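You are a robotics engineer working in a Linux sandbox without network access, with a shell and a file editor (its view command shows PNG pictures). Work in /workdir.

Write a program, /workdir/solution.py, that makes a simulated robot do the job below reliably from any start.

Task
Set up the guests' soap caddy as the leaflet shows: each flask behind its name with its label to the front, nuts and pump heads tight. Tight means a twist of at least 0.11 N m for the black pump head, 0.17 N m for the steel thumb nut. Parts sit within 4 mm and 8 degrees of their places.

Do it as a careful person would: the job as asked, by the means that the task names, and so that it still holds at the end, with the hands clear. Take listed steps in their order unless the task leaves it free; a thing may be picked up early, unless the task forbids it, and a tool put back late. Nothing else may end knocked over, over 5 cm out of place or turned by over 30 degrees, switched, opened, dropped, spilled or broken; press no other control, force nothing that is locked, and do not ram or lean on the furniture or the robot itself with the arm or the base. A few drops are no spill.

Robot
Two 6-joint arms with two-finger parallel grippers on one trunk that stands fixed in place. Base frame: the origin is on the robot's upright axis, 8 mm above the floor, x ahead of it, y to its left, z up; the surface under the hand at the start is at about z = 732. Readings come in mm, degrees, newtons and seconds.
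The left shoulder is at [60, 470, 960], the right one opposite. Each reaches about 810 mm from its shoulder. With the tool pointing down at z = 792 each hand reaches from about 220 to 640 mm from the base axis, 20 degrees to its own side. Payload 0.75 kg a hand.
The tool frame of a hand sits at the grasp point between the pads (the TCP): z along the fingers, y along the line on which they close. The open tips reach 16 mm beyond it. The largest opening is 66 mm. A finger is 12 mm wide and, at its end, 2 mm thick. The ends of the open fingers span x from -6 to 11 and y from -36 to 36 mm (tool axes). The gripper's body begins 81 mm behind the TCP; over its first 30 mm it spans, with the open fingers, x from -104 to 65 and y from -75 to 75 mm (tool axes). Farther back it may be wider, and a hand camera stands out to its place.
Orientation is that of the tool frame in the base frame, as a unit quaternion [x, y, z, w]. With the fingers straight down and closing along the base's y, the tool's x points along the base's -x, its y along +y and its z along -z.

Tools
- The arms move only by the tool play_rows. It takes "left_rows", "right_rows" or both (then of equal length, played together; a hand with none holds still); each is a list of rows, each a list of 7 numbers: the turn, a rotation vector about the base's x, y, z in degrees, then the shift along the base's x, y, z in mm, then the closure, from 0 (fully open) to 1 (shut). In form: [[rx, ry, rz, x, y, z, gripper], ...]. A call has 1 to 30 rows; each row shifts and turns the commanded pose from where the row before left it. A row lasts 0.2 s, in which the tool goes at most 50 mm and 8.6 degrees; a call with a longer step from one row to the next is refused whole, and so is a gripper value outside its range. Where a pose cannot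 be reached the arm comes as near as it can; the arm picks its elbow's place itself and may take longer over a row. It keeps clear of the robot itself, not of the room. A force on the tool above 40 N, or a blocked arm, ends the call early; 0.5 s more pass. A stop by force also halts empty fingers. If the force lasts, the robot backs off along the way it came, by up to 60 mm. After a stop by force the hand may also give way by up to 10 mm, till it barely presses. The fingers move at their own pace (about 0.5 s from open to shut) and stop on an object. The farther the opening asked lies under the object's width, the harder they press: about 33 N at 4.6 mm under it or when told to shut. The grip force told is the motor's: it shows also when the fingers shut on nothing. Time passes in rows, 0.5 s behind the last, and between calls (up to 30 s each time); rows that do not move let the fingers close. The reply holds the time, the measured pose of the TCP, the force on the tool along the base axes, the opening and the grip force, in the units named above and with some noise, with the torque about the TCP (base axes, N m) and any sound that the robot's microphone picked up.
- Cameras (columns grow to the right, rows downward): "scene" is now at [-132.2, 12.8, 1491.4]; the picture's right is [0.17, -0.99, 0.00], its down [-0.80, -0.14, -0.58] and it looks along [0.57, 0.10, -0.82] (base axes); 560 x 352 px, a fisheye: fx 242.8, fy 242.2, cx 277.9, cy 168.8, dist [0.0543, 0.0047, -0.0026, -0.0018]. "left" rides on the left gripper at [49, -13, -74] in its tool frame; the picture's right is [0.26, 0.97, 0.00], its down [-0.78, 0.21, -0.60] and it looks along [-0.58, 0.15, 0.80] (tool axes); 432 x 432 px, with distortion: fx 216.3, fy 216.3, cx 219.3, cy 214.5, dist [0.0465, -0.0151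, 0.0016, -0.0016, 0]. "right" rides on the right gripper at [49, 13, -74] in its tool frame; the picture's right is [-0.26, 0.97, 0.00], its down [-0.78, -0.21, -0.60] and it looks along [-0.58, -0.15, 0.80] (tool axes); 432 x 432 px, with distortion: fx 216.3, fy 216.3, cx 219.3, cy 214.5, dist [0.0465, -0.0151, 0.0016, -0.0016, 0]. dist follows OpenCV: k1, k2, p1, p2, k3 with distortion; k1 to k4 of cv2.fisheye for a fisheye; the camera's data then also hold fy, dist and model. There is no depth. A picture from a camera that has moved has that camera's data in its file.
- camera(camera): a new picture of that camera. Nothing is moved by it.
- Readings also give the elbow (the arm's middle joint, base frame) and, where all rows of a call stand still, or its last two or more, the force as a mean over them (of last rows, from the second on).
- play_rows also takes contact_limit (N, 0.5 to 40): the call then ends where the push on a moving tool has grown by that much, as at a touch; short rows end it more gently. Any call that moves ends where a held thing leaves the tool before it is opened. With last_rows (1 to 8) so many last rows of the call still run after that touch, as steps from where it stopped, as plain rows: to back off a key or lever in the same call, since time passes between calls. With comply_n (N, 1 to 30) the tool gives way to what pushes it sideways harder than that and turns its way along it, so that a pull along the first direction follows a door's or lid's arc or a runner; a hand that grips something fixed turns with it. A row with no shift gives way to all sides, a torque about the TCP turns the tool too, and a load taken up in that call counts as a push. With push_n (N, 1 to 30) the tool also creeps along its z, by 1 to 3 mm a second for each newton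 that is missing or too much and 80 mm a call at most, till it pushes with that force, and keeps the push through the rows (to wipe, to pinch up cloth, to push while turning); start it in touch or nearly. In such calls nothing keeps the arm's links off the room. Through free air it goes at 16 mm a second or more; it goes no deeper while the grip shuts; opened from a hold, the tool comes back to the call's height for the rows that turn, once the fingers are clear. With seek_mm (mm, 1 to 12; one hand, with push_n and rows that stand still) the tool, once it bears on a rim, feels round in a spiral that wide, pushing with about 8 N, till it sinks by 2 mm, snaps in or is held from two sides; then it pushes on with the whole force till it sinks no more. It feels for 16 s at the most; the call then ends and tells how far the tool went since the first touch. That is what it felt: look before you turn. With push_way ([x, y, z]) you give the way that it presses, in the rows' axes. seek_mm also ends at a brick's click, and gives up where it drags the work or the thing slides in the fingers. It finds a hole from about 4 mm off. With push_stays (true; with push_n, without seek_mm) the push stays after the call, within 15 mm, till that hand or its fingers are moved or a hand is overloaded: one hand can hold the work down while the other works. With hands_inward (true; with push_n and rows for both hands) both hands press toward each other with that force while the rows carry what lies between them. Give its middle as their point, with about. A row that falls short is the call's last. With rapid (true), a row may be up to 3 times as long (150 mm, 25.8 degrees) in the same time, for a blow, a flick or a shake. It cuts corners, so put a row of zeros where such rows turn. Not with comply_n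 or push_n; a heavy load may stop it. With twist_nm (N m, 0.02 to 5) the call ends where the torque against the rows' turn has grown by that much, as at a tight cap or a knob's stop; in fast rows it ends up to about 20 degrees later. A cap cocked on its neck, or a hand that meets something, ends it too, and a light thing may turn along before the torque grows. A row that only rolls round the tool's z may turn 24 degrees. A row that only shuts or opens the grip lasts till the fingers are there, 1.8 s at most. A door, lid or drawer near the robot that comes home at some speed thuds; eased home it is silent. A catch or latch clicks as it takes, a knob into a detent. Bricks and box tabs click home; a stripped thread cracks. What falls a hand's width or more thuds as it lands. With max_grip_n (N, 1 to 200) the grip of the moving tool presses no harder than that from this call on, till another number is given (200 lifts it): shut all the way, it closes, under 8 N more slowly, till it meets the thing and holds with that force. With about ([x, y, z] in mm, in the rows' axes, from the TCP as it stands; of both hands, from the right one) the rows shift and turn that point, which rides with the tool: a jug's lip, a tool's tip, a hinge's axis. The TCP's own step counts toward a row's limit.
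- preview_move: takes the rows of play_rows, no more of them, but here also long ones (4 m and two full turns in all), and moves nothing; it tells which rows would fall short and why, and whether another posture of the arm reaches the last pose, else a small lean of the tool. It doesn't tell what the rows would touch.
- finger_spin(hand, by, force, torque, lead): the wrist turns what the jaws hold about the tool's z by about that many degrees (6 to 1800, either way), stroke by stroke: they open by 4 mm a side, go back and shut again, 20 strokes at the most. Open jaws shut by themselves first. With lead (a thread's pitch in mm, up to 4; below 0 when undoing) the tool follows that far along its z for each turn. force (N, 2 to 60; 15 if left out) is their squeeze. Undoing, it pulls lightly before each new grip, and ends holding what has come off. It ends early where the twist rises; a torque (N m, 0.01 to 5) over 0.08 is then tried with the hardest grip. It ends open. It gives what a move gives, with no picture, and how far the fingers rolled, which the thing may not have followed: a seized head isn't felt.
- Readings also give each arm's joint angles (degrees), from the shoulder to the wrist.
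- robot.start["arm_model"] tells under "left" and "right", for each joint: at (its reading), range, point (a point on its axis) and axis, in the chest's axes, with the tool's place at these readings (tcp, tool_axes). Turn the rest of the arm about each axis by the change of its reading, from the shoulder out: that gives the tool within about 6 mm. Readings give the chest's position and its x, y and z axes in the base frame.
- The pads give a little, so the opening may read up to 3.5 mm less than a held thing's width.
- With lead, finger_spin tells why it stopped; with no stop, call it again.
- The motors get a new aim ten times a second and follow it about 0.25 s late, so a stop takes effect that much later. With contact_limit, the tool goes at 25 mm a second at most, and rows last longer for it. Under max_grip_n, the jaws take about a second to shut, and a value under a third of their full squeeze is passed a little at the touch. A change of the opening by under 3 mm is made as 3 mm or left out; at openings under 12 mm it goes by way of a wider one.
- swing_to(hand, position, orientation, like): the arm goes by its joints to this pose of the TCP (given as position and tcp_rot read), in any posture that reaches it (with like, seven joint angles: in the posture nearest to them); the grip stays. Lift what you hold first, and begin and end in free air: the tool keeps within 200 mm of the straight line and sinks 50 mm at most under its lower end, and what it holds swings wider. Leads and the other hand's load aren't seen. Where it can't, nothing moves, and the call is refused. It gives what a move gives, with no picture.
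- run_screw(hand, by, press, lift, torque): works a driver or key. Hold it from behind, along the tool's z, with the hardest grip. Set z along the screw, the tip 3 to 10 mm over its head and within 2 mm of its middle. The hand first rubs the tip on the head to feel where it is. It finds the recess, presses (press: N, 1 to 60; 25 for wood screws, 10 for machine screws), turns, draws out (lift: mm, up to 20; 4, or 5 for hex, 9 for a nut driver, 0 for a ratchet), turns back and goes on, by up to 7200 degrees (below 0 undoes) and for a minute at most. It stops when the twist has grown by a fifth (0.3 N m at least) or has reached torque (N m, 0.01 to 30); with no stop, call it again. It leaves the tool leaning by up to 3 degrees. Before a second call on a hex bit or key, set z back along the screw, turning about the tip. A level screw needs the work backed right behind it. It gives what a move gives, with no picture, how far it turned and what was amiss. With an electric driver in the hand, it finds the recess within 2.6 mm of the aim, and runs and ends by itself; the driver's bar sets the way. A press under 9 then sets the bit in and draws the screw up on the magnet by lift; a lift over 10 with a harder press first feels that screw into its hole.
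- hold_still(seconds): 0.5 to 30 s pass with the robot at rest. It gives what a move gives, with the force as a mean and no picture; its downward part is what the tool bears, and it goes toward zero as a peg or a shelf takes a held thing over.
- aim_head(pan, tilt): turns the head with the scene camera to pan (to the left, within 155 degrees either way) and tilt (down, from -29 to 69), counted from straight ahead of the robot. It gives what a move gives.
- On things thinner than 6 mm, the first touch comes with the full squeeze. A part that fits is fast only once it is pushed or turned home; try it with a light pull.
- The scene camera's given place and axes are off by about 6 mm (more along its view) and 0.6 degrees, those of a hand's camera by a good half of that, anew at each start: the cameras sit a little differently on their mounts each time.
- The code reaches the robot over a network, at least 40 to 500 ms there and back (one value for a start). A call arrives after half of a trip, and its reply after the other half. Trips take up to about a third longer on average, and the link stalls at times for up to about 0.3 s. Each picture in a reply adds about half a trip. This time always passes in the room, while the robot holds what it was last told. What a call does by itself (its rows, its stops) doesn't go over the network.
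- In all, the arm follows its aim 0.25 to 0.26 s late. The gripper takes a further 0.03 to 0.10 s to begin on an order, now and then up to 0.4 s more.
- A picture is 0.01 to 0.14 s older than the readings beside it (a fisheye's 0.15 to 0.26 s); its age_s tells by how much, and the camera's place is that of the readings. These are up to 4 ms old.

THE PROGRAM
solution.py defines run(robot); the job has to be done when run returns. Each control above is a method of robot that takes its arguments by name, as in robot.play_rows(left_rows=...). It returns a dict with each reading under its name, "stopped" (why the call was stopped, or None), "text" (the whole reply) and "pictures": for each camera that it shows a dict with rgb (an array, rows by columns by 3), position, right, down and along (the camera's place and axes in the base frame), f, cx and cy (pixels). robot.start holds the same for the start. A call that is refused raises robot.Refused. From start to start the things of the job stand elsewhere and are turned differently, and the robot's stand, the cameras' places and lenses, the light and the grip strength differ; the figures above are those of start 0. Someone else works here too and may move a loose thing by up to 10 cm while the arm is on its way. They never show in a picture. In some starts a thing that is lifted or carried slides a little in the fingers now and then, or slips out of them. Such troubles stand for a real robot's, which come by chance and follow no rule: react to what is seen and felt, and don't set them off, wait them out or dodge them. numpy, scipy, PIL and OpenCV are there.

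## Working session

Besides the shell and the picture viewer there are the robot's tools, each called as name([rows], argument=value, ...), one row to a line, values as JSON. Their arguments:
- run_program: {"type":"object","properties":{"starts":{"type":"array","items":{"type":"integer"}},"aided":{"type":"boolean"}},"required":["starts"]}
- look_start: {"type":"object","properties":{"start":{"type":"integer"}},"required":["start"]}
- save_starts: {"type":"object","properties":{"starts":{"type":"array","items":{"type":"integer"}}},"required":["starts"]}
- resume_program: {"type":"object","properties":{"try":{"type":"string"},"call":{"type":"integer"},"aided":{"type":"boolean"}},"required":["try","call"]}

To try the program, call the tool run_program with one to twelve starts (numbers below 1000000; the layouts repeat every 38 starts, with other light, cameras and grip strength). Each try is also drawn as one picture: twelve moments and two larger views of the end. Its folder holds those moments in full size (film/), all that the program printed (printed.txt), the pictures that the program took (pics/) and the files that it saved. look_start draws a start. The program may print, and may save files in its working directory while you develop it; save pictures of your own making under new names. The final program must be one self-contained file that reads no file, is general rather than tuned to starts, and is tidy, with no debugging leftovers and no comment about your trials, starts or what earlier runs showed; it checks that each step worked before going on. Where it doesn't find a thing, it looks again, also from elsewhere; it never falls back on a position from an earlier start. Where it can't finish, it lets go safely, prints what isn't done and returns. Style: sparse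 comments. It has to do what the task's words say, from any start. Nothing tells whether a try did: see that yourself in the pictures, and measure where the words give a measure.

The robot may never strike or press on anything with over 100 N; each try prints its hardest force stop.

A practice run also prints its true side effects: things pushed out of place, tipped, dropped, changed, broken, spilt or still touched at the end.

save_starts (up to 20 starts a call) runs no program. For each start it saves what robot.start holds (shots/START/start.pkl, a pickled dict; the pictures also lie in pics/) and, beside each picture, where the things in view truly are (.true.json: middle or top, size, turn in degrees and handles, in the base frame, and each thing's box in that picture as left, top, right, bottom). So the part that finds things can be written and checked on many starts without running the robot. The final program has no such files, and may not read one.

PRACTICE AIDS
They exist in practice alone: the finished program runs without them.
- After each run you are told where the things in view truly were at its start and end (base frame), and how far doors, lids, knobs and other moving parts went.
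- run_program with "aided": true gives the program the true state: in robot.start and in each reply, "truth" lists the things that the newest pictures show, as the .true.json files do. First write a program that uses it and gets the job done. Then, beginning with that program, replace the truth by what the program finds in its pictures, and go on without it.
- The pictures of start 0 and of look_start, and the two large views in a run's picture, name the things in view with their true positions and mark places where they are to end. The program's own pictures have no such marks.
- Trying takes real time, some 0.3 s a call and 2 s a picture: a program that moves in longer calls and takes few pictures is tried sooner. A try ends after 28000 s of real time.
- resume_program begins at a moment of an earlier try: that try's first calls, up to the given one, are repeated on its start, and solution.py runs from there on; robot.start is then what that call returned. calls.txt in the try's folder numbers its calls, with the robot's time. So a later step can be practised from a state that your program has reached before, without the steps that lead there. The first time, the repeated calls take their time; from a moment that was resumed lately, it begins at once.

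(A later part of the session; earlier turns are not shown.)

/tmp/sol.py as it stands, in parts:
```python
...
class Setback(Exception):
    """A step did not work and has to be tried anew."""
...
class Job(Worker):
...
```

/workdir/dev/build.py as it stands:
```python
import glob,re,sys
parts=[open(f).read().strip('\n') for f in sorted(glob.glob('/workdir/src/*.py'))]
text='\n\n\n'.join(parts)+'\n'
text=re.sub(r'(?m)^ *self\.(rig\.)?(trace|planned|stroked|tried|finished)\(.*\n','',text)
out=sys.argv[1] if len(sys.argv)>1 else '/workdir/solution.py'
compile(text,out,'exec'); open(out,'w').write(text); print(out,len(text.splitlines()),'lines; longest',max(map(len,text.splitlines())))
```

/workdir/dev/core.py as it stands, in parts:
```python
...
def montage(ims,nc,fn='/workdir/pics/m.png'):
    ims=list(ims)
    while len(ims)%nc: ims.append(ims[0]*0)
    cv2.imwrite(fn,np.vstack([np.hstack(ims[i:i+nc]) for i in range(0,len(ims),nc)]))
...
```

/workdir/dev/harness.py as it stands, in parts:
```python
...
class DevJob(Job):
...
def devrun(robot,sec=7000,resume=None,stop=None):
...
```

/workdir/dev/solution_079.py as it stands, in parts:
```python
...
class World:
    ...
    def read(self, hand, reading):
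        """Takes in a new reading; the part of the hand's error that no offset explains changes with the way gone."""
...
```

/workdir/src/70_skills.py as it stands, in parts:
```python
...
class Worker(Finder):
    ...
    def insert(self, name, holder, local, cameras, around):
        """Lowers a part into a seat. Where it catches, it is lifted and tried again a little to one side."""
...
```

```bash
cd /workdir && cat > solution.py <<'E'
import sys; sys.path.insert(0,'/workdir/dev')
from harness import *
fired=[]
def check_load(self,*a):
    Job.check_load(self,*a)
    if sys._getframe(1).f_code.co_name=='check_seated' and not fired:
        fired.append(1); raise Setback('injected doubt')
plain=DevJob.stroked
def stroked(self,name,task,*a):
    plain(self,name,task,*a)
    if self.turned[task.title]>900: raise StopIteration
DevJob.check_load,DevJob.stroked=check_load,stroked
def run(robot): devrun(robot,600,('071_start452',272),6)
E
grep -c DROP runs/071_start452/log.txt
```

```text
0
```

resume_program(try="071_start452", call=272, aided=true)

```text
start 452: the program ran to its end; ended at 711 s after 105 calls; force stops 0; side effects: none; picture: runs/080_start452/film.png
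truly, at the start (base frame, mm): black bottle caddy middle [417.0, 27.0, 822.0], turned -89.0 degrees; steel drip dish middle [554.0, 308.0, 756.0], turned 65.0 degrees; teal shampoo flask middle [431.0, 326.0, 820.0], turned -109.0 degrees; pink conditioner flask middle [525.0, 449.0, 820.0], turned -116.0 degrees; orange shower gel flask middle [331.0, 259.0, 820.0], turned 41.0 degrees; silver lock plate middle [239.0, 15.0, 766.0], turned -93.0 degrees; steel thumb nut middle [443.0, -138.0, 757.0], turned -40.0 degrees; steel thumb nut middle [347.0, -292.0, 757.0], turned -5.0 degrees; black pump head middle [426.0, -210.0, 838.0], turned -86.0 degrees; black pump head middle [430.0, -271.0, 838.0], turned -86.0 degrees; black pump head middle [434.0, -333.0, 838.0], turned -86.0 degrees; grey plate rest middle [239.0, 15.0, 756.0], turned -93.0 degrees; grey drying stand middle [437.0, -271.0, 806.0], turned -86.0 degrees
truly, at the end (base frame, mm): black bottle caddy middle [421.0, 26.0, 822.0], turned -89.0 degrees; steel drip dish middle [391.0, 25.0, 766.0], turned -89.0 degrees; teal shampoo flask middle [445.0, 89.0, 830.0], turned -88.0 degrees; pink conditioner flask middle [445.0, 26.0, 830.0], turned -89.0 degrees; orange shower gel flask middle [446.0, -36.0, 830.0], turned -89.0 degrees; silver lock plate middle [445.0, 26.0, 883.0], turned 91.0 degrees; steel thumb nut middle [443.0, 139.0, 897.0], turned 176.0 degrees; steel thumb nut middle [347.0, -292.0, 757.0], turned -5.0 degrees; black pump head middle [426.0, -210.0, 838.0], turned -86.0 degrees; black pump head middle [430.0, -271.0, 838.0], turned -86.0 degrees; black pump head middle [434.0, -333.0, 838.0], turned -86.0 degrees; grey drying stand middle [437.0, -271.0, 806.0],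 turned -86.0 degrees
0 left thumb nut: injected doubt
pecks 1 moves 1 cpu 8 di te pi or lo
```

```bash
cd /workdir && python3 dev/build.py; grep -v "plain\|   step" runs/080_start452/log.txt | cut -c1-170 | tail -42
```

```text
/workdir/solution.py 2348 lines; longest 120
== [272] second nut right lean 52 w23 to caddy cost 2.7 [-112.    25.2  143. ] 180 True
#0 [275] right whole 0.50/540/2.7 | caddy 0.59/399/2.1 e[-0.7  6.8 -0.4 -2. ] | stand 0.53/413/1.4 | second 0.58/228/2.9 e[40.   0.8  0.8 -2.2]
#1 [277] right whole 0.52/431/1.4 | caddy 0.59/364/1.0 e[-0.8  6.9 -0.3 -2. ] | stand 0.53/424/1.2 | second 0.64/237/1.0 e[40.  -0.2  0.9 -2.2]
#2 [279] right whole 0.64/255/1.4 | caddy 0.64/255/1.2 e[-0.8  6.9 -0.3 -2. ] | stand 0.52/325/0.4 | second 0.61/279/1.7 e[39.7 -1.6  1.8 -2.2]
#3 [283] right whole 0.59/409/1.2 | caddy 0.58/396/0.7 e[-0.8  7.  -0.4 -2. ] | stand 0.64/294/1.5 | second 0.63/218/4.1 e[30.8 -1.9  1.8 -1.4]
#4 [288] right whole 0.60/685/4.3 | caddy 0.41/60/2.0 e[-0.8  7.1 -0.2 -1.6] | plate 0.73/315/4.9 | teal f 0.65/328/3.5 | second 0.50/216/0.7 e[30.4  4.9 -8.2  0.4]
#5 [289] left whole 0.64/1155/1.2 | caddy 0.61/365/0.7 e[-0.8  7.1 -0.2 -1.5] | stand 0.71/166/0.6 | plate 0.70/284/2.5 | teal f 0.69/150/2.0 | pink f 0.62/141/3.6 | oran
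#6 [290] right whole 0.66/710/0.8 | caddy 0.42/55/1.0 e[-0.8  7.  -0.2 -1.5] | plate 0.74/310/2.2 | teal f 0.65/330/1.2 | second 0.68/208/1.7 e[30.4  7.7  1.1 -2.1]
#7 [293] right whole 0.63/790/1.6 | caddy 0.51/60/1.5 e[-0.8  7.  -0.1 -1.6] | plate 0.71/402/2.3 | teal f 0.64/337/2.8 | second 0.68/210/0.6 e[30.   8.5  1.7 -2.3]
#8 [294] left whole 0.66/1161/0.8 | caddy 0.61/369/1.0 e[-0.8  7.  -0.2 -1.6] | stand 0.73/165/0.6 | plate 0.69/291/0.9 | teal f 0.73/144/1.3 | pink f 0.66/140/2.6 | oran
#9 [295] right whole 0.66/780/0.5 | caddy 0.38/65/0.2 e[-0.8  7.  -0.2 -1.7] | plate 0.71/402/0.9 | teal f 0.65/331/1.4 | second 0.69/208/0.8 e[30.   8.4  1.6 -2.3]
#10 [296] left whole 0.66/1158/0.6 | caddy 0.60/369/0.9 e[-0.8  7.  -0.2 -1.7] | stand 0.72/166/0.5 | plate 0.70/291/0.7 | teal f 0.73/146/0.8 | pink f 0.67/140/1.9 | ora
  [303] lowered second nut [-0.8 -0.5  0.  -0.5 -1.2  1.1] [-5.8, -6.9, 2.9] 21.8
#11 [305] right whole 0.59/785/1.6 | plate 0.71/434/1.2 | teal f 0.44/369/3.1 | second 0.69/201/1.2 e[28.9  9.3  2.7 -2.8]
#12 [306] left whole 0.65/1053/2.2 | caddy 0.61/361/1.5 e[-0.7  7.1 -0.1 -1.8] | stand 0.74/142/0.4 | plate 0.75/192/0.5 | teal f 0.66/156/0.8 | pink f 0.70/134/1.8 | ora
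Setback at the left thumb nut: injected doubt
** CHECKPOINT 309 t 547.2 cpu 4 recover
** CHECKPOINT 336 t 596.7 cpu 7 recovered
#24 [339] left whole 0.63/1059/1.7 | plate 0.81/252/2.6 | second 0.65/374/2.3 e[29.   9.8  1.8 -4.7]
  [346] stroke second nut l0 w22.4  242/242 sum 242  Tz 0.09 g32 y[92] F [ 5. -3.  0.] pad [-1.6  2.4 11.4]
  [353] stroke second nut l0 w22.7  242/242 sum 484  Tz 0.05 g33 y[-28] F [ 3.  0. -3.] pad [ 1.  -2.4 12.4]
#25 [357] left whole 0.60/1150/1.7 | second 0.70/542/2.5 | plate 0.71/224/4.5 e[-179.8    8.    -0.1   -2. ]
  [361] stroke second nut l0 w22.7  242/242 sum 726  Tz 0.01 g33 y[-146] F [ 8. -7. -3.] pad [ 1.3 -0.3 13.3]
  [368] stroke second nut l0 w22.7  243/242 sum 969  Tz 0.06 g33 y[95] F [ 8. -6. -2.] pad [ 1.1 -1.1 14.9]
Not done: left thumb nut, right thumb nut, pump head on the teal flask, pump head on the pink flask, pump head on the orange flask
** CHECKPOINT 376 t 711.0 cpu 8 end
```

```bash
cd /workdir; wc -l solution.py; python3 -c "import ast;ast.parse(open('solution.py').read());print('ok')"; diff solution.py dev/solution_079.py; ls | head -30
```

```text
2348 solution.py
ok
1964c1964
<                 self.check_seated(name, holder, cameras, around)
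---
>                 self.check_load(name, cameras, around)
1974,1982d1973
< 
<     def check_seated(self, name, holder, cameras, around):
<         """In doubt, a part on a thread is left there, as lifting it might drag the caddy along."""
<         try:
<             self.check_load(name, cameras, around)
<         except Setback:
<             if kind(name) in THREADS and self.has_hold(cameras[0]):
<                 self.let_go(name, holder)
<             raise
dev
pics
runs
shots
solution.py
src
src_052
src_054
src_057
src_065
src_067
src_070
src_073
src_074
src_075
src_079
src_old1
src_old2
src_old3
src_old4
src_old5
start0
```

run_program(starts=[1047,1048,1049,1050,1051])

```text
start 1047: the program ran to its end; ended at 2827 s after 1362 calls; force stops 0; side effects: none; picture: runs/081_start1047/film.png
truly, at the start (base frame, mm): black bottle caddy middle [448.0, 51.0, 823.0], turned -113.0 degrees; steel drip dish middle [299.0, 474.0, 757.0], turned -55.0 degrees; teal shampoo flask middle [310.0, 327.0, 821.0], turned -98.0 degrees; pink conditioner flask middle [405.0, 402.0, 821.0], turned -89.0 degrees; orange shower gel flask middle [402.0, 230.0, 821.0], turned -40.0 degrees; silver lock plate middle [281.0, 32.0, 767.0], turned -79.0 degrees; steel thumb nut middle [403.0, -178.0, 758.0], turned -36.0 degrees; steel thumb nut middle [353.0, -279.0, 758.0], turned 97.0 degrees; black pump head middle [577.0, -164.0, 839.0], turned -108.0 degrees; black pump head middle [557.0, -223.0, 839.0], turned -108.0 degrees; black pump head middle [538.0, -282.0, 839.0], turned -108.0 degrees; grey plate rest middle [281.0, 32.0, 757.0], turned -79.0 degrees; grey drying stand middle [564.0, -225.0, 807.0], turned -108.0 degrees; soap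 caddy leaflet middle [574.0, 453.0, 883.0], turned -75.0 degrees
truly, at the end (base frame, mm): black bottle caddy middle [452.0, 47.0, 823.0], turned -113.0 degrees; steel drip dish middle [424.0, 58.0, 767.0], turned 67.0 degrees; teal shampoo flask middle [498.0, 95.0, 831.0], turned -113.0 degrees; pink conditioner flask middle [475.0, 38.0, 831.0], turned -115.0 degrees; orange shower gel flask middle [450.0, -20.0, 831.0], turned -114.0 degrees; silver lock plate middle [475.0, 39.0, 884.0], turned -113.0 degrees; black pump head middle [492.0, 98.0, 863.0], turned -115.0 degrees; black pump head middle [468.0, 41.0, 863.0], turned -119.0 degrees; black pump head middle [444.0, -16.0, 863.0], turned -118.0 degrees; soap caddy leaflet middle [574.0, 453.0, 883.0], turned -75.0 degrees
Setback at the drip dish: the dish does not sit right
The caddy is set up.

start 1048: the program ran to its end; ended at 2437 s after 1290 calls; force stops 0; side effects: none; picture: runs/081_start1048/film.png
truly, at the start (base frame, mm): black bottle caddy middle [474.0, 100.0, 820.0], turned -92.0 degrees; steel drip dish middle [318.0, 257.0, 754.0], turned 154.0 degrees; teal shampoo flask middle [526.0, 356.0, 818.0], turned -67.0 degrees; pink conditioner flask middle [456.0, 461.0, 818.0], turned -114.0 degrees; orange shower gel flask middle [588.0, 166.0, 818.0], turned -92.0 degrees; silver lock plate middle [346.0, 45.0, 764.0], turned -99.0 degrees; steel thumb nut middle [272.0, -88.0, 754.0], turned -20.0 degrees; steel thumb nut middle [331.0, -147.0, 754.0], turned 110.0 degrees; black pump head middle [497.0, -149.0, 836.0], turned -95.0 degrees; black pump head middle [491.0, -211.0, 836.0], turned -95.0 degrees; black pump head middle [486.0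, -273.0, 836.0], turned -95.0 degrees; grey drying stand middle [498.0, -212.0, 804.0], turned -95.0 degrees; grey plate rest middle [346.0, 45.0, 754.0], turned -99.0 degrees
truly, at the end (base frame, mm): black bottle caddy middle [471.0, 100.0, 820.0], turned -94.0 degrees; steel drip dish middle [442.0, 101.0, 764.0], turned -94.0 degrees; teal shampoo flask middle [501.0, 159.0, 828.0], turned -94.0 degrees; pink conditioner flask middle [496.0, 98.0, 828.0], turned -96.0 degrees; orange shower gel flask middle [492.0, 36.0, 828.0], turned -97.0 degrees; silver lock plate middle [497.0, 99.0, 881.0], turned 86.0 degrees; steel thumb nut middle [488.0, -14.0, 891.0], turned 4.0 degrees; black pump head middle [494.0, 160.0, 860.0], turned -98.0 degrees; black pump head middle [489.0, 98.0, 860.0], turned -96.0 degrees; black pump head middle [485.0, 37.0, 860.0], turned -101.0 degrees; grey drying stand middle [499.0, -211.0, 804.0], turned -96.0 degrees
The caddy is set up.

start 1049: the program ran to its end; ended at 2129 s after 1108 calls; force stops 0; side effects: none; picture: runs/081_start1049/film.png
truly, at the start (base frame, mm): black bottle caddy middle [416.0, 55.0, 817.0], turned -78.0 degrees; steel drip dish middle [308.0, 379.0, 751.0], turned 113.0 degrees; teal shampoo flask middle [423.0, 427.0, 815.0], turned -72.0 degrees; pink conditioner flask middle [400.0, 542.0, 815.0], turned -52.0 degrees; orange shower gel flask middle [420.0, 273.0, 815.0], turned -110.0 degrees; silver lock plate middle [232.0, 103.0, 761.0], turned -80.0 degrees; steel thumb nut middle [232.0, -122.0, 752.0], turned -99.0 degrees; steel thumb nut middle [308.0, -91.0, 752.0], turned -44.0 degrees; black pump head middle [513.0, -153.0, 833.0], turned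 -74.0 degrees; black pump head middle [530.0, -213.0, 833.0], turned -74.0 degrees; black pump head middle [547.0, -272.0, 833.0], turned -74.0 degrees; grey plate rest middle [232.0, 103.0, 751.0], turned -80.0 degrees; grey drying stand middle [537.0, -211.0, 801.0], turned -74.0 degrees
truly, at the end (base frame, mm): black bottle caddy middle [415.0, 52.0, 817.0], turned -78.0 degrees; steel drip dish middle [385.0, 47.0, 761.0], turned -78.0 degrees; teal shampoo flask middle [427.0, 118.0, 825.0], turned -80.0 degrees; pink conditioner flask middle [440.0, 57.0, 825.0], turned -80.0 degrees; orange shower gel flask middle [452.0, -4.0, 825.0], turned -81.0 degrees; silver lock plate middle [439.0, 57.0, 878.0], turned 102.0 degrees; steel thumb nut middle [417.0, 167.0, 889.0], turned -135.0 degrees; black pump head middle [420.0, 117.0, 857.0], turned -84.0 degrees; black pump head middle [433.0, 56.0, 857.0], turned -78.0 degrees; black pump head middle [445.0, -5.0, 857.0], turned -80.0 degrees; soap caddy leaflet middle [609.0, 432.0, 877.0], turned -87.0 degrees; grey drying stand middle [537.0, -210.0, 801.0], turned -74.0 degrees
Setback at the lock plate: the plate did not come along
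The caddy is set up.

start 1050: the program ran to its end; ended at 1838 s after 1013 calls; force stops 0; side effects: none; picture: runs/081_start1050/film.png
truly, at the start (base frame, mm): black bottle caddy middle [383.0, -126.0, 812.0], turned -124.0 degrees; steel drip dish middle [362.0, 255.0, 746.0], turned -94.0 degrees; teal shampoo flask middle [515.0, 119.0, 810.0], turned -76.0 degrees; pink conditioner flask middle [421.0, 390.0, 810.0], turned -112.0 degrees; orange shower gel flask middle [426.0, 136.0, 810.0], turned -140.0 degrees; silver lock plate middle [242.0, -3.0, 756.0], turned -89.0 degrees; steel thumb nut middle [301.0, -292.0, 746.0], turned -72.0 degrees; black pump head middle [385.0, -360.0, 828.0], turned -91.0 degrees; black pump head middle [384.0, -422.0, 828.0], turned -91.0 degrees; black pump head middle [382.0, -484.0, 828.0], turned -91.0 degrees; grey drying stand middle [391.0, -422.0, 796.0], turned -91.0 degrees; grey plate rest middle [242.0, -3.0, 746.0], turned -89.0 degrees; notebook middle [607.0, -498.0, 745.0], turned -19.0 degrees; soap caddy leaflet middle [717.0, 155.0, 871.0], turned -91.0 degrees
truly, at the end (base frame, mm): black bottle caddy middle [382.0, -129.0, 812.0], turned -125.0 degrees; steel drip dish middle [358.0, -111.0, 756.0], turned 55.0 degrees; teal shampoo flask middle [438.0, -93.0, 820.0], turned -128.0 degrees; pink conditioner flask middle [402.0, -143.0, 820.0], turned -126.0 degrees; orange shower gel flask middle [367.0, -194.0, 820.0], turned -127.0 degrees; silver lock plate middle [403.0, -144.0, 873.0], turned 55.0 degrees; steel thumb nut middle [337.0, -234.0, 883.0], turned 100.0 degrees; black pump head middle [433.0, -88.0, 852.0], turned -126.0 degrees; black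 pump head middle [396.0, -139.0, 852.0], turned -126.0 degrees; black pump head middle [361.0, -189.0, 852.0], turned -128.0 degrees; grey drying stand middle [389.0, -422.0, 796.0], turned -92.0 degrees
The caddy is set up.

start 1051: the program ran to its end; ended at 2640 s after 1391 calls; force stops 0; side effects: none; picture: runs/081_start1051/film.png
truly, at the start (base frame, mm): black bottle caddy middle [470.0, 8.0, 816.0], turned -84.0 degrees; steel drip dish middle [294.0, 340.0, 750.0], turned 176.0 degrees; teal shampoo flask middle [451.0, 387.0, 814.0], turned 144.0 degrees; pink conditioner flask middle [371.0, 463.0, 814.0], turned 165.0 degrees; orange shower gel flask middle [482.0, 218.0, 814.0], turned 16.0 degrees; silver lock plate middle [293.0, 57.0, 760.0], turned -75.0 degrees; steel thumb nut middle [269.0, -160.0, 751.0], turned -115.0 degrees; steel thumb nut middle [281.0, -226.0, 751.0], turned -112.0 degrees; black pump head middle [528.0, -193.0, 832.0], turned -57.0 degrees; black pump head middle [562.0, -245.0, 832.0], turned -57.0 degrees; black pump head middle [596.0, -297.0, 832.0], turned -57.0 degrees; grey plate rest middle [293.0, 57.0, 750.0], turned -75.0 degrees; grey drying stand middle [568.0, -241.0, 800.0], turned -57.0 degrees
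truly, at the end (base frame, mm): black bottle caddy middle [469.0, 9.0, 816.0], turned -90.0 degrees; steel drip dish middle [438.0, 9.0, 760.0], turned -90.0 degrees; teal shampoo flask middle [494.0, 71.0, 824.0], turned -92.0 degrees; pink conditioner flask middle [494.0, 9.0, 824.0], turned -91.0 degrees; orange shower gel flask middle [495.0, -53.0, 824.0], turned -91.0 degrees; silver lock plate middle [494.0, 10.0, 877.0], turned -90.0 degrees; black pump head middle [487.0, 71.0, 856.0], turned -91.0 degrees; black pump head middle [487.0, 9.0, 856.0], turned -90.0 degrees; black pump head middle [488.0, -53.0, 856.0], turned -90.0 degrees
Setback at the pump head on the pink flask: the tube of the second pump does not enter the neck
The caddy is set up.
```

```bash
cd /workdir/dev; cat ends.py; python3 ends.py 081; ls /workdir/runs/081_start1047 /workdir/runs/081_start1047/film
```

```text
from core import *
ims=[]
for d in sorted(glob.glob(f'/workdir/runs/{sys.argv[1]}_*')):
    im=cv2.imread(sorted(glob.glob(d+'/film/*.png'))[-1]); hsv=cv2.cvtColor(im,cv2.COLOR_BGR2HSV)
    H,W=im.shape[:2]; m=(abs(hsv[...,0].astype(int)-88)<9)&(hsv[...,1]>140)&(hsv[...,2]>35); m[:int(H*.33)]=0; m[:,:int(W*.35)]=0; m[:,int(W*.65):]=0
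    y,x=np.median(np.argwhere(m),axis=0).astype(int) if m.any() else (H//2,W//2); r=W//12
    im=cv2.resize(im[y-int(r*.75):y+int(r*.75),x-r//2-r//8:x+r+r//2-r//8],(400,300),interpolation=cv2.INTER_CUBIC)
    cv2.putText(im,d[-9:],(3,14),0,.5,(0,0,255),1); ims.append(im)
print(H,W); montage(ims,4)
400 640
/workdir/runs/081_start1047:
calls.txt
film
film.png
pics
printed.txt
solution.py

/workdir/runs/081_start1047/film:
00_0s.png
01_45s.png
02_159s.png
03_255s.png
04_402s.png
05_616s.png
06_953s.png
07_1179s.png
08_1455s.png
09_1798s.png
10_2457s.png
11_2827s.png
```

View /workdir/pics/m.png

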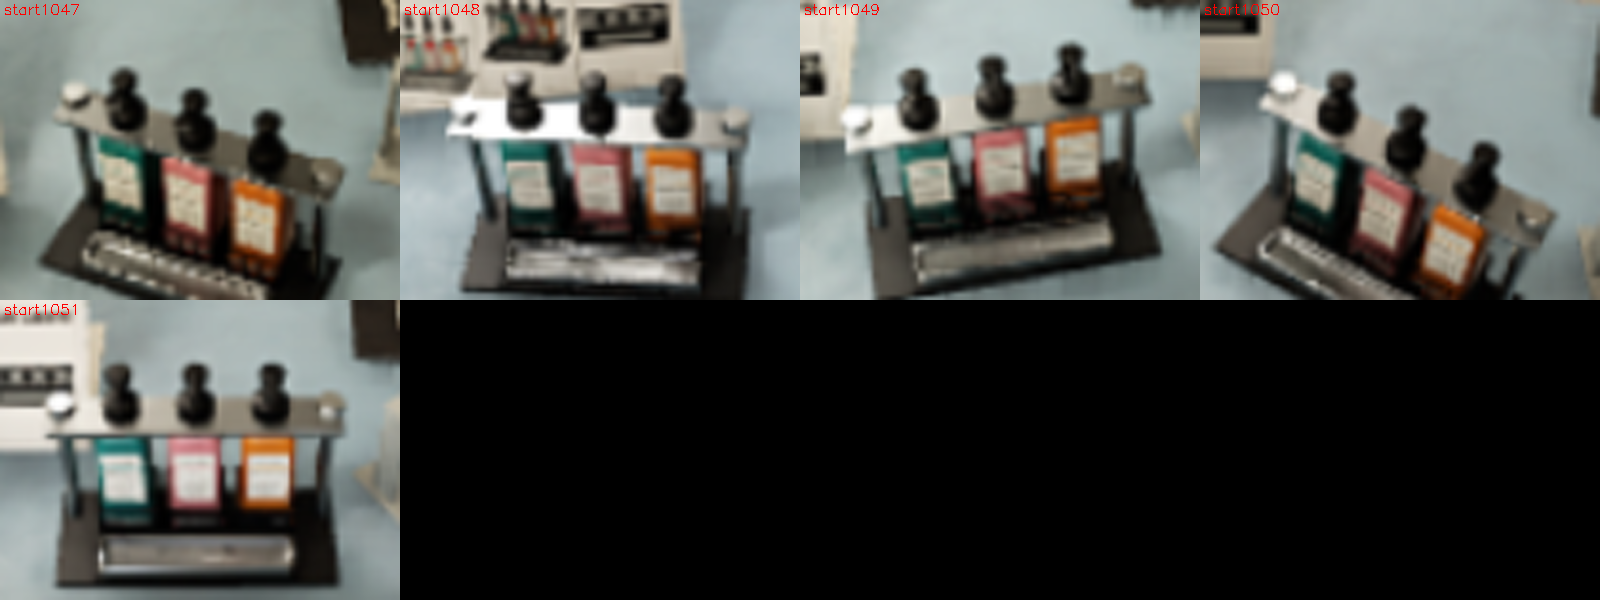

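View /workdir/runs/081_start1047/film.png

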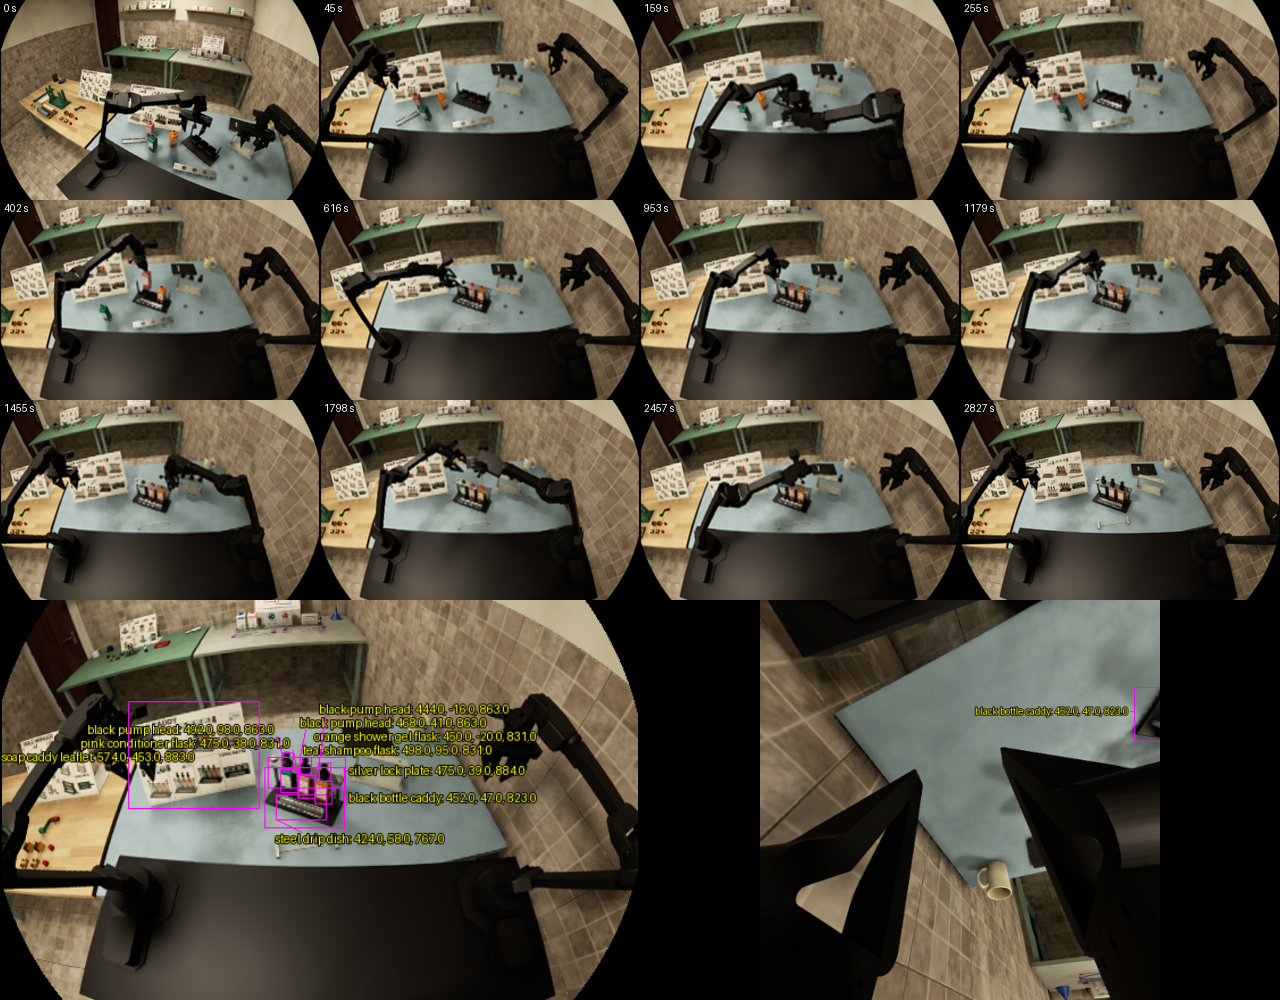

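View /workdir/runs/081_start1051/film.png

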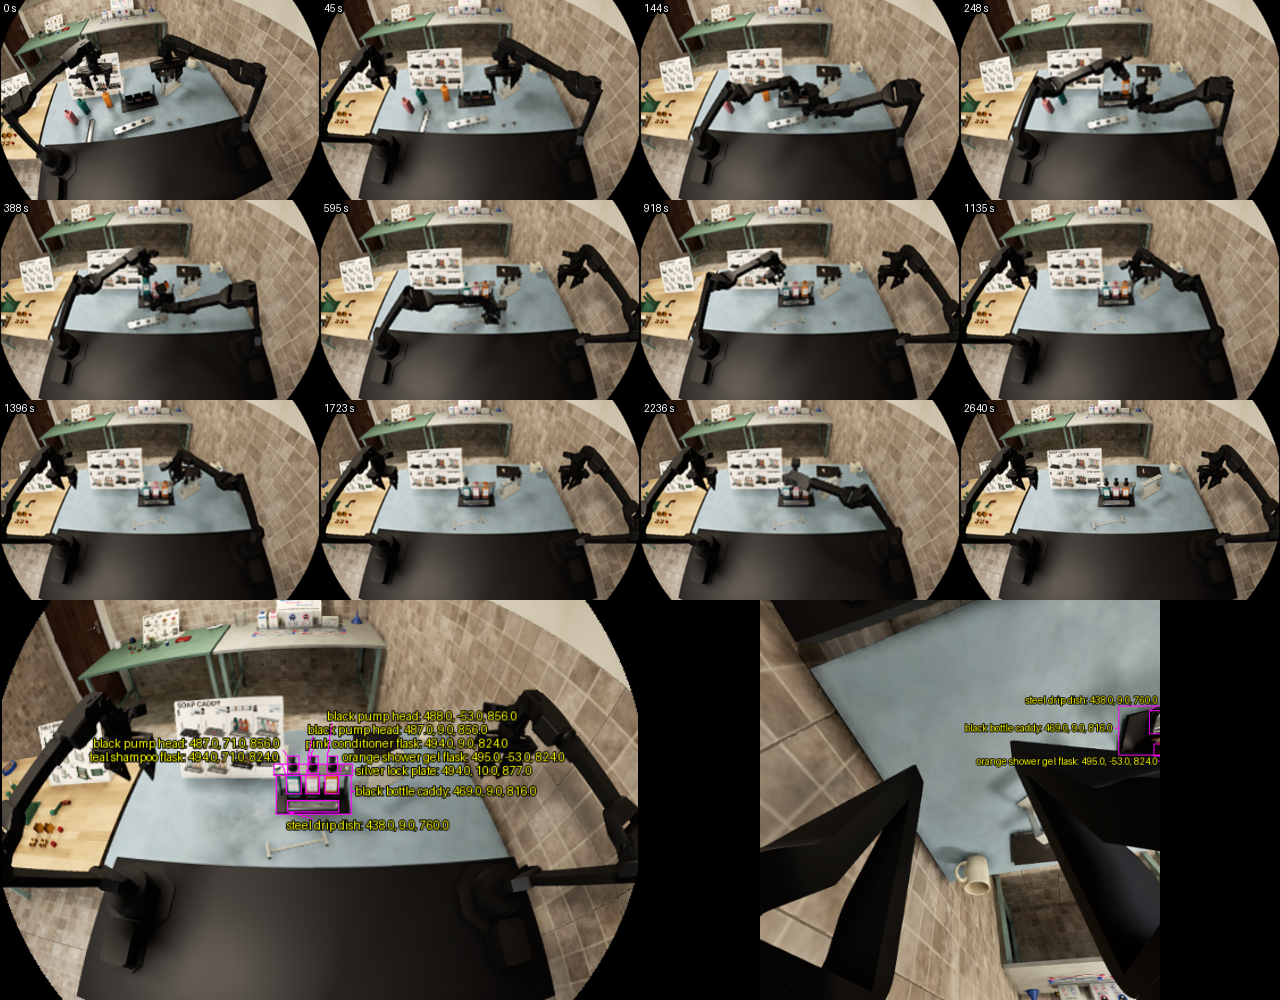

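```bash
cd /workdir; cmp solution.py runs/081_start1047/solution.py && echo same; grep -nE "open\(|imread|imwrite|pickle|truth|np\.load|np\.save" solution.py; for d in runs/079_start104[2-6] runs/081_*; do echo "== $d"; cat $d/printed.txt; done
```

```text
same
== runs/079_start1042
Setback at the drip dish: the dish has slid too far in the fingers
Setback at the drip dish: the dish has slid too far in the fingers
The caddy is set up.
== runs/079_start1043
The caddy is set up.
== runs/079_start1044
Setback at the pink flask: the pink flask did not come along
Setback at the pump head on the teal flask: the tube of the third pump does not enter the neck
The caddy is set up.
== runs/079_start1045
The caddy is set up.
== runs/079_start1046
The caddy is set up.
== runs/081_start1047
Setback at the drip dish: the dish does not sit right
The caddy is set up.
== runs/081_start1048
The caddy is set up.
== runs/081_start1049
Setback at the lock plate: the plate did not come along
The caddy is set up.
== runs/081_start1050
The caddy is set up.
== runs/081_start1051
Setback at the pump head on the pink flask: the tube of the second pump does not enter the neck
The caddy is set up.
```

```bash
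cd /workdir/dev; cat > late.py <<'E'
from core import *
ims=[]
for s in (1047,1051):
    f=sorted(glob.glob(f'/workdir/runs/081_start{s}/pics/*.png'),key=lambda p:int(p.split('/')[-1].split('_')[0]))
    f=[p for p in f if 'scene' not in p]
    print(s,len(f),f[-3:])
    for p in [f[int(len(f)*k)-1] for k in (.55,.65,.75,.85,.9,.95,.98,1)]:
        im=cv2.imread(p); cv2.putText(im,f"{s} {p.split('/')[-1]}",(3,14),0,.5,(0,0,255),1); ims.append(im)
montage(ims,4)
E
python3 late.py
```

```text
1047 285 ['/workdir/runs/081_start1047/pics/1417_right.png', '/workdir/runs/081_start1047/pics/1426_left.png', '/workdir/runs/081_start1047/pics/1427_right.png']
1051 252 ['/workdir/runs/081_start1051/pics/1445_right.png', '/workdir/runs/081_start1051/pics/1452_left.png', '/workdir/runs/081_start1051/pics/1453_right.png']
```

View /workdir/pics/m.png

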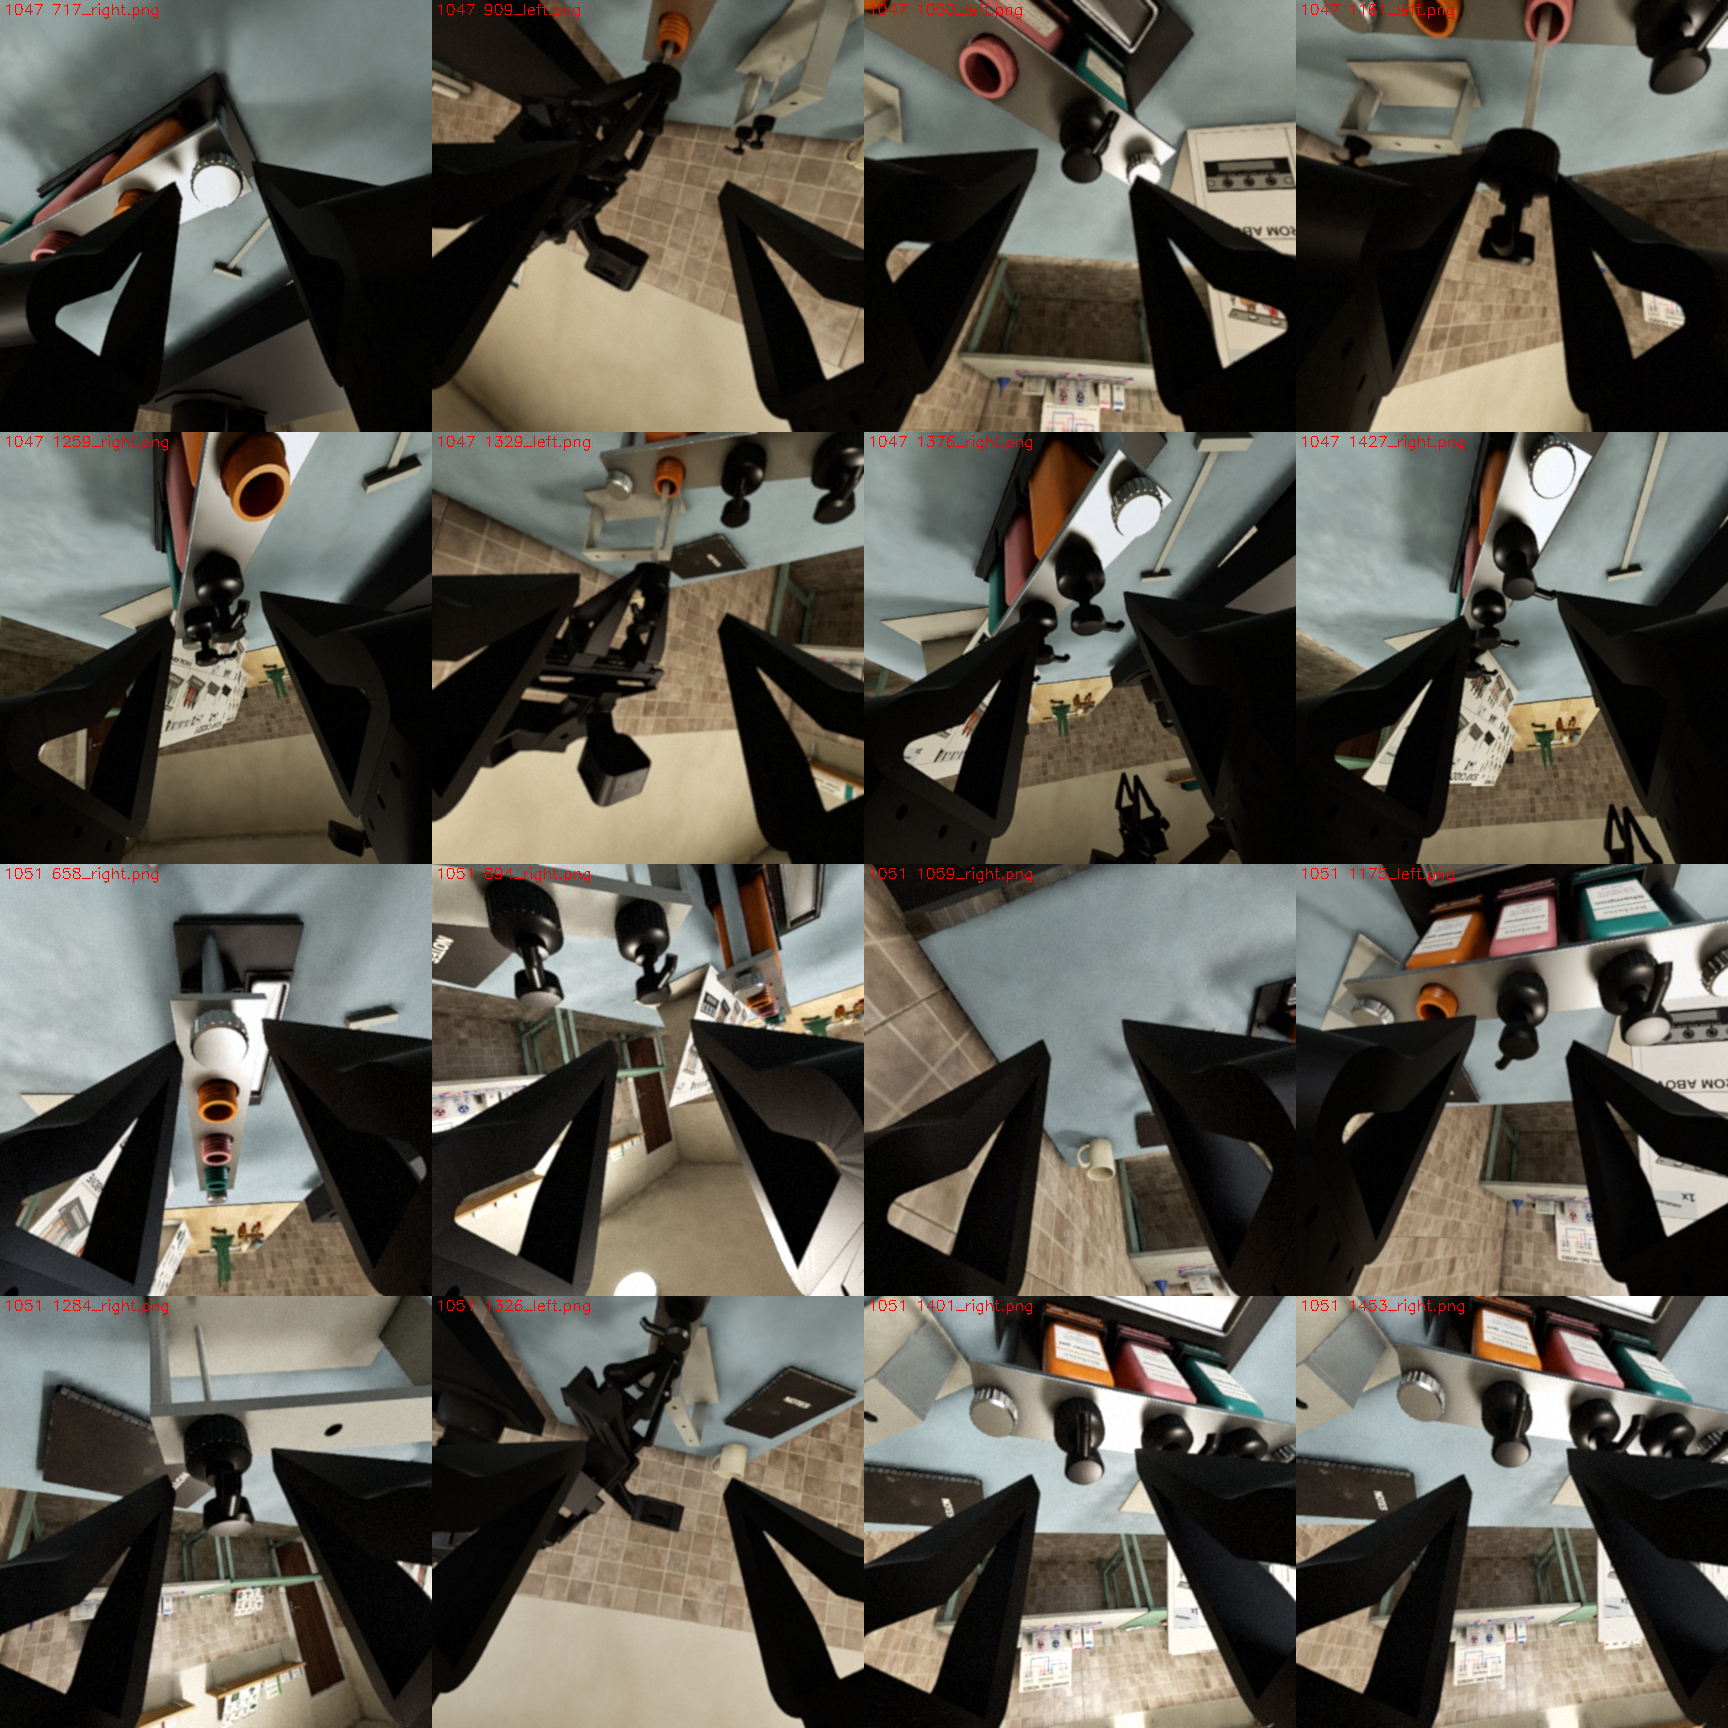

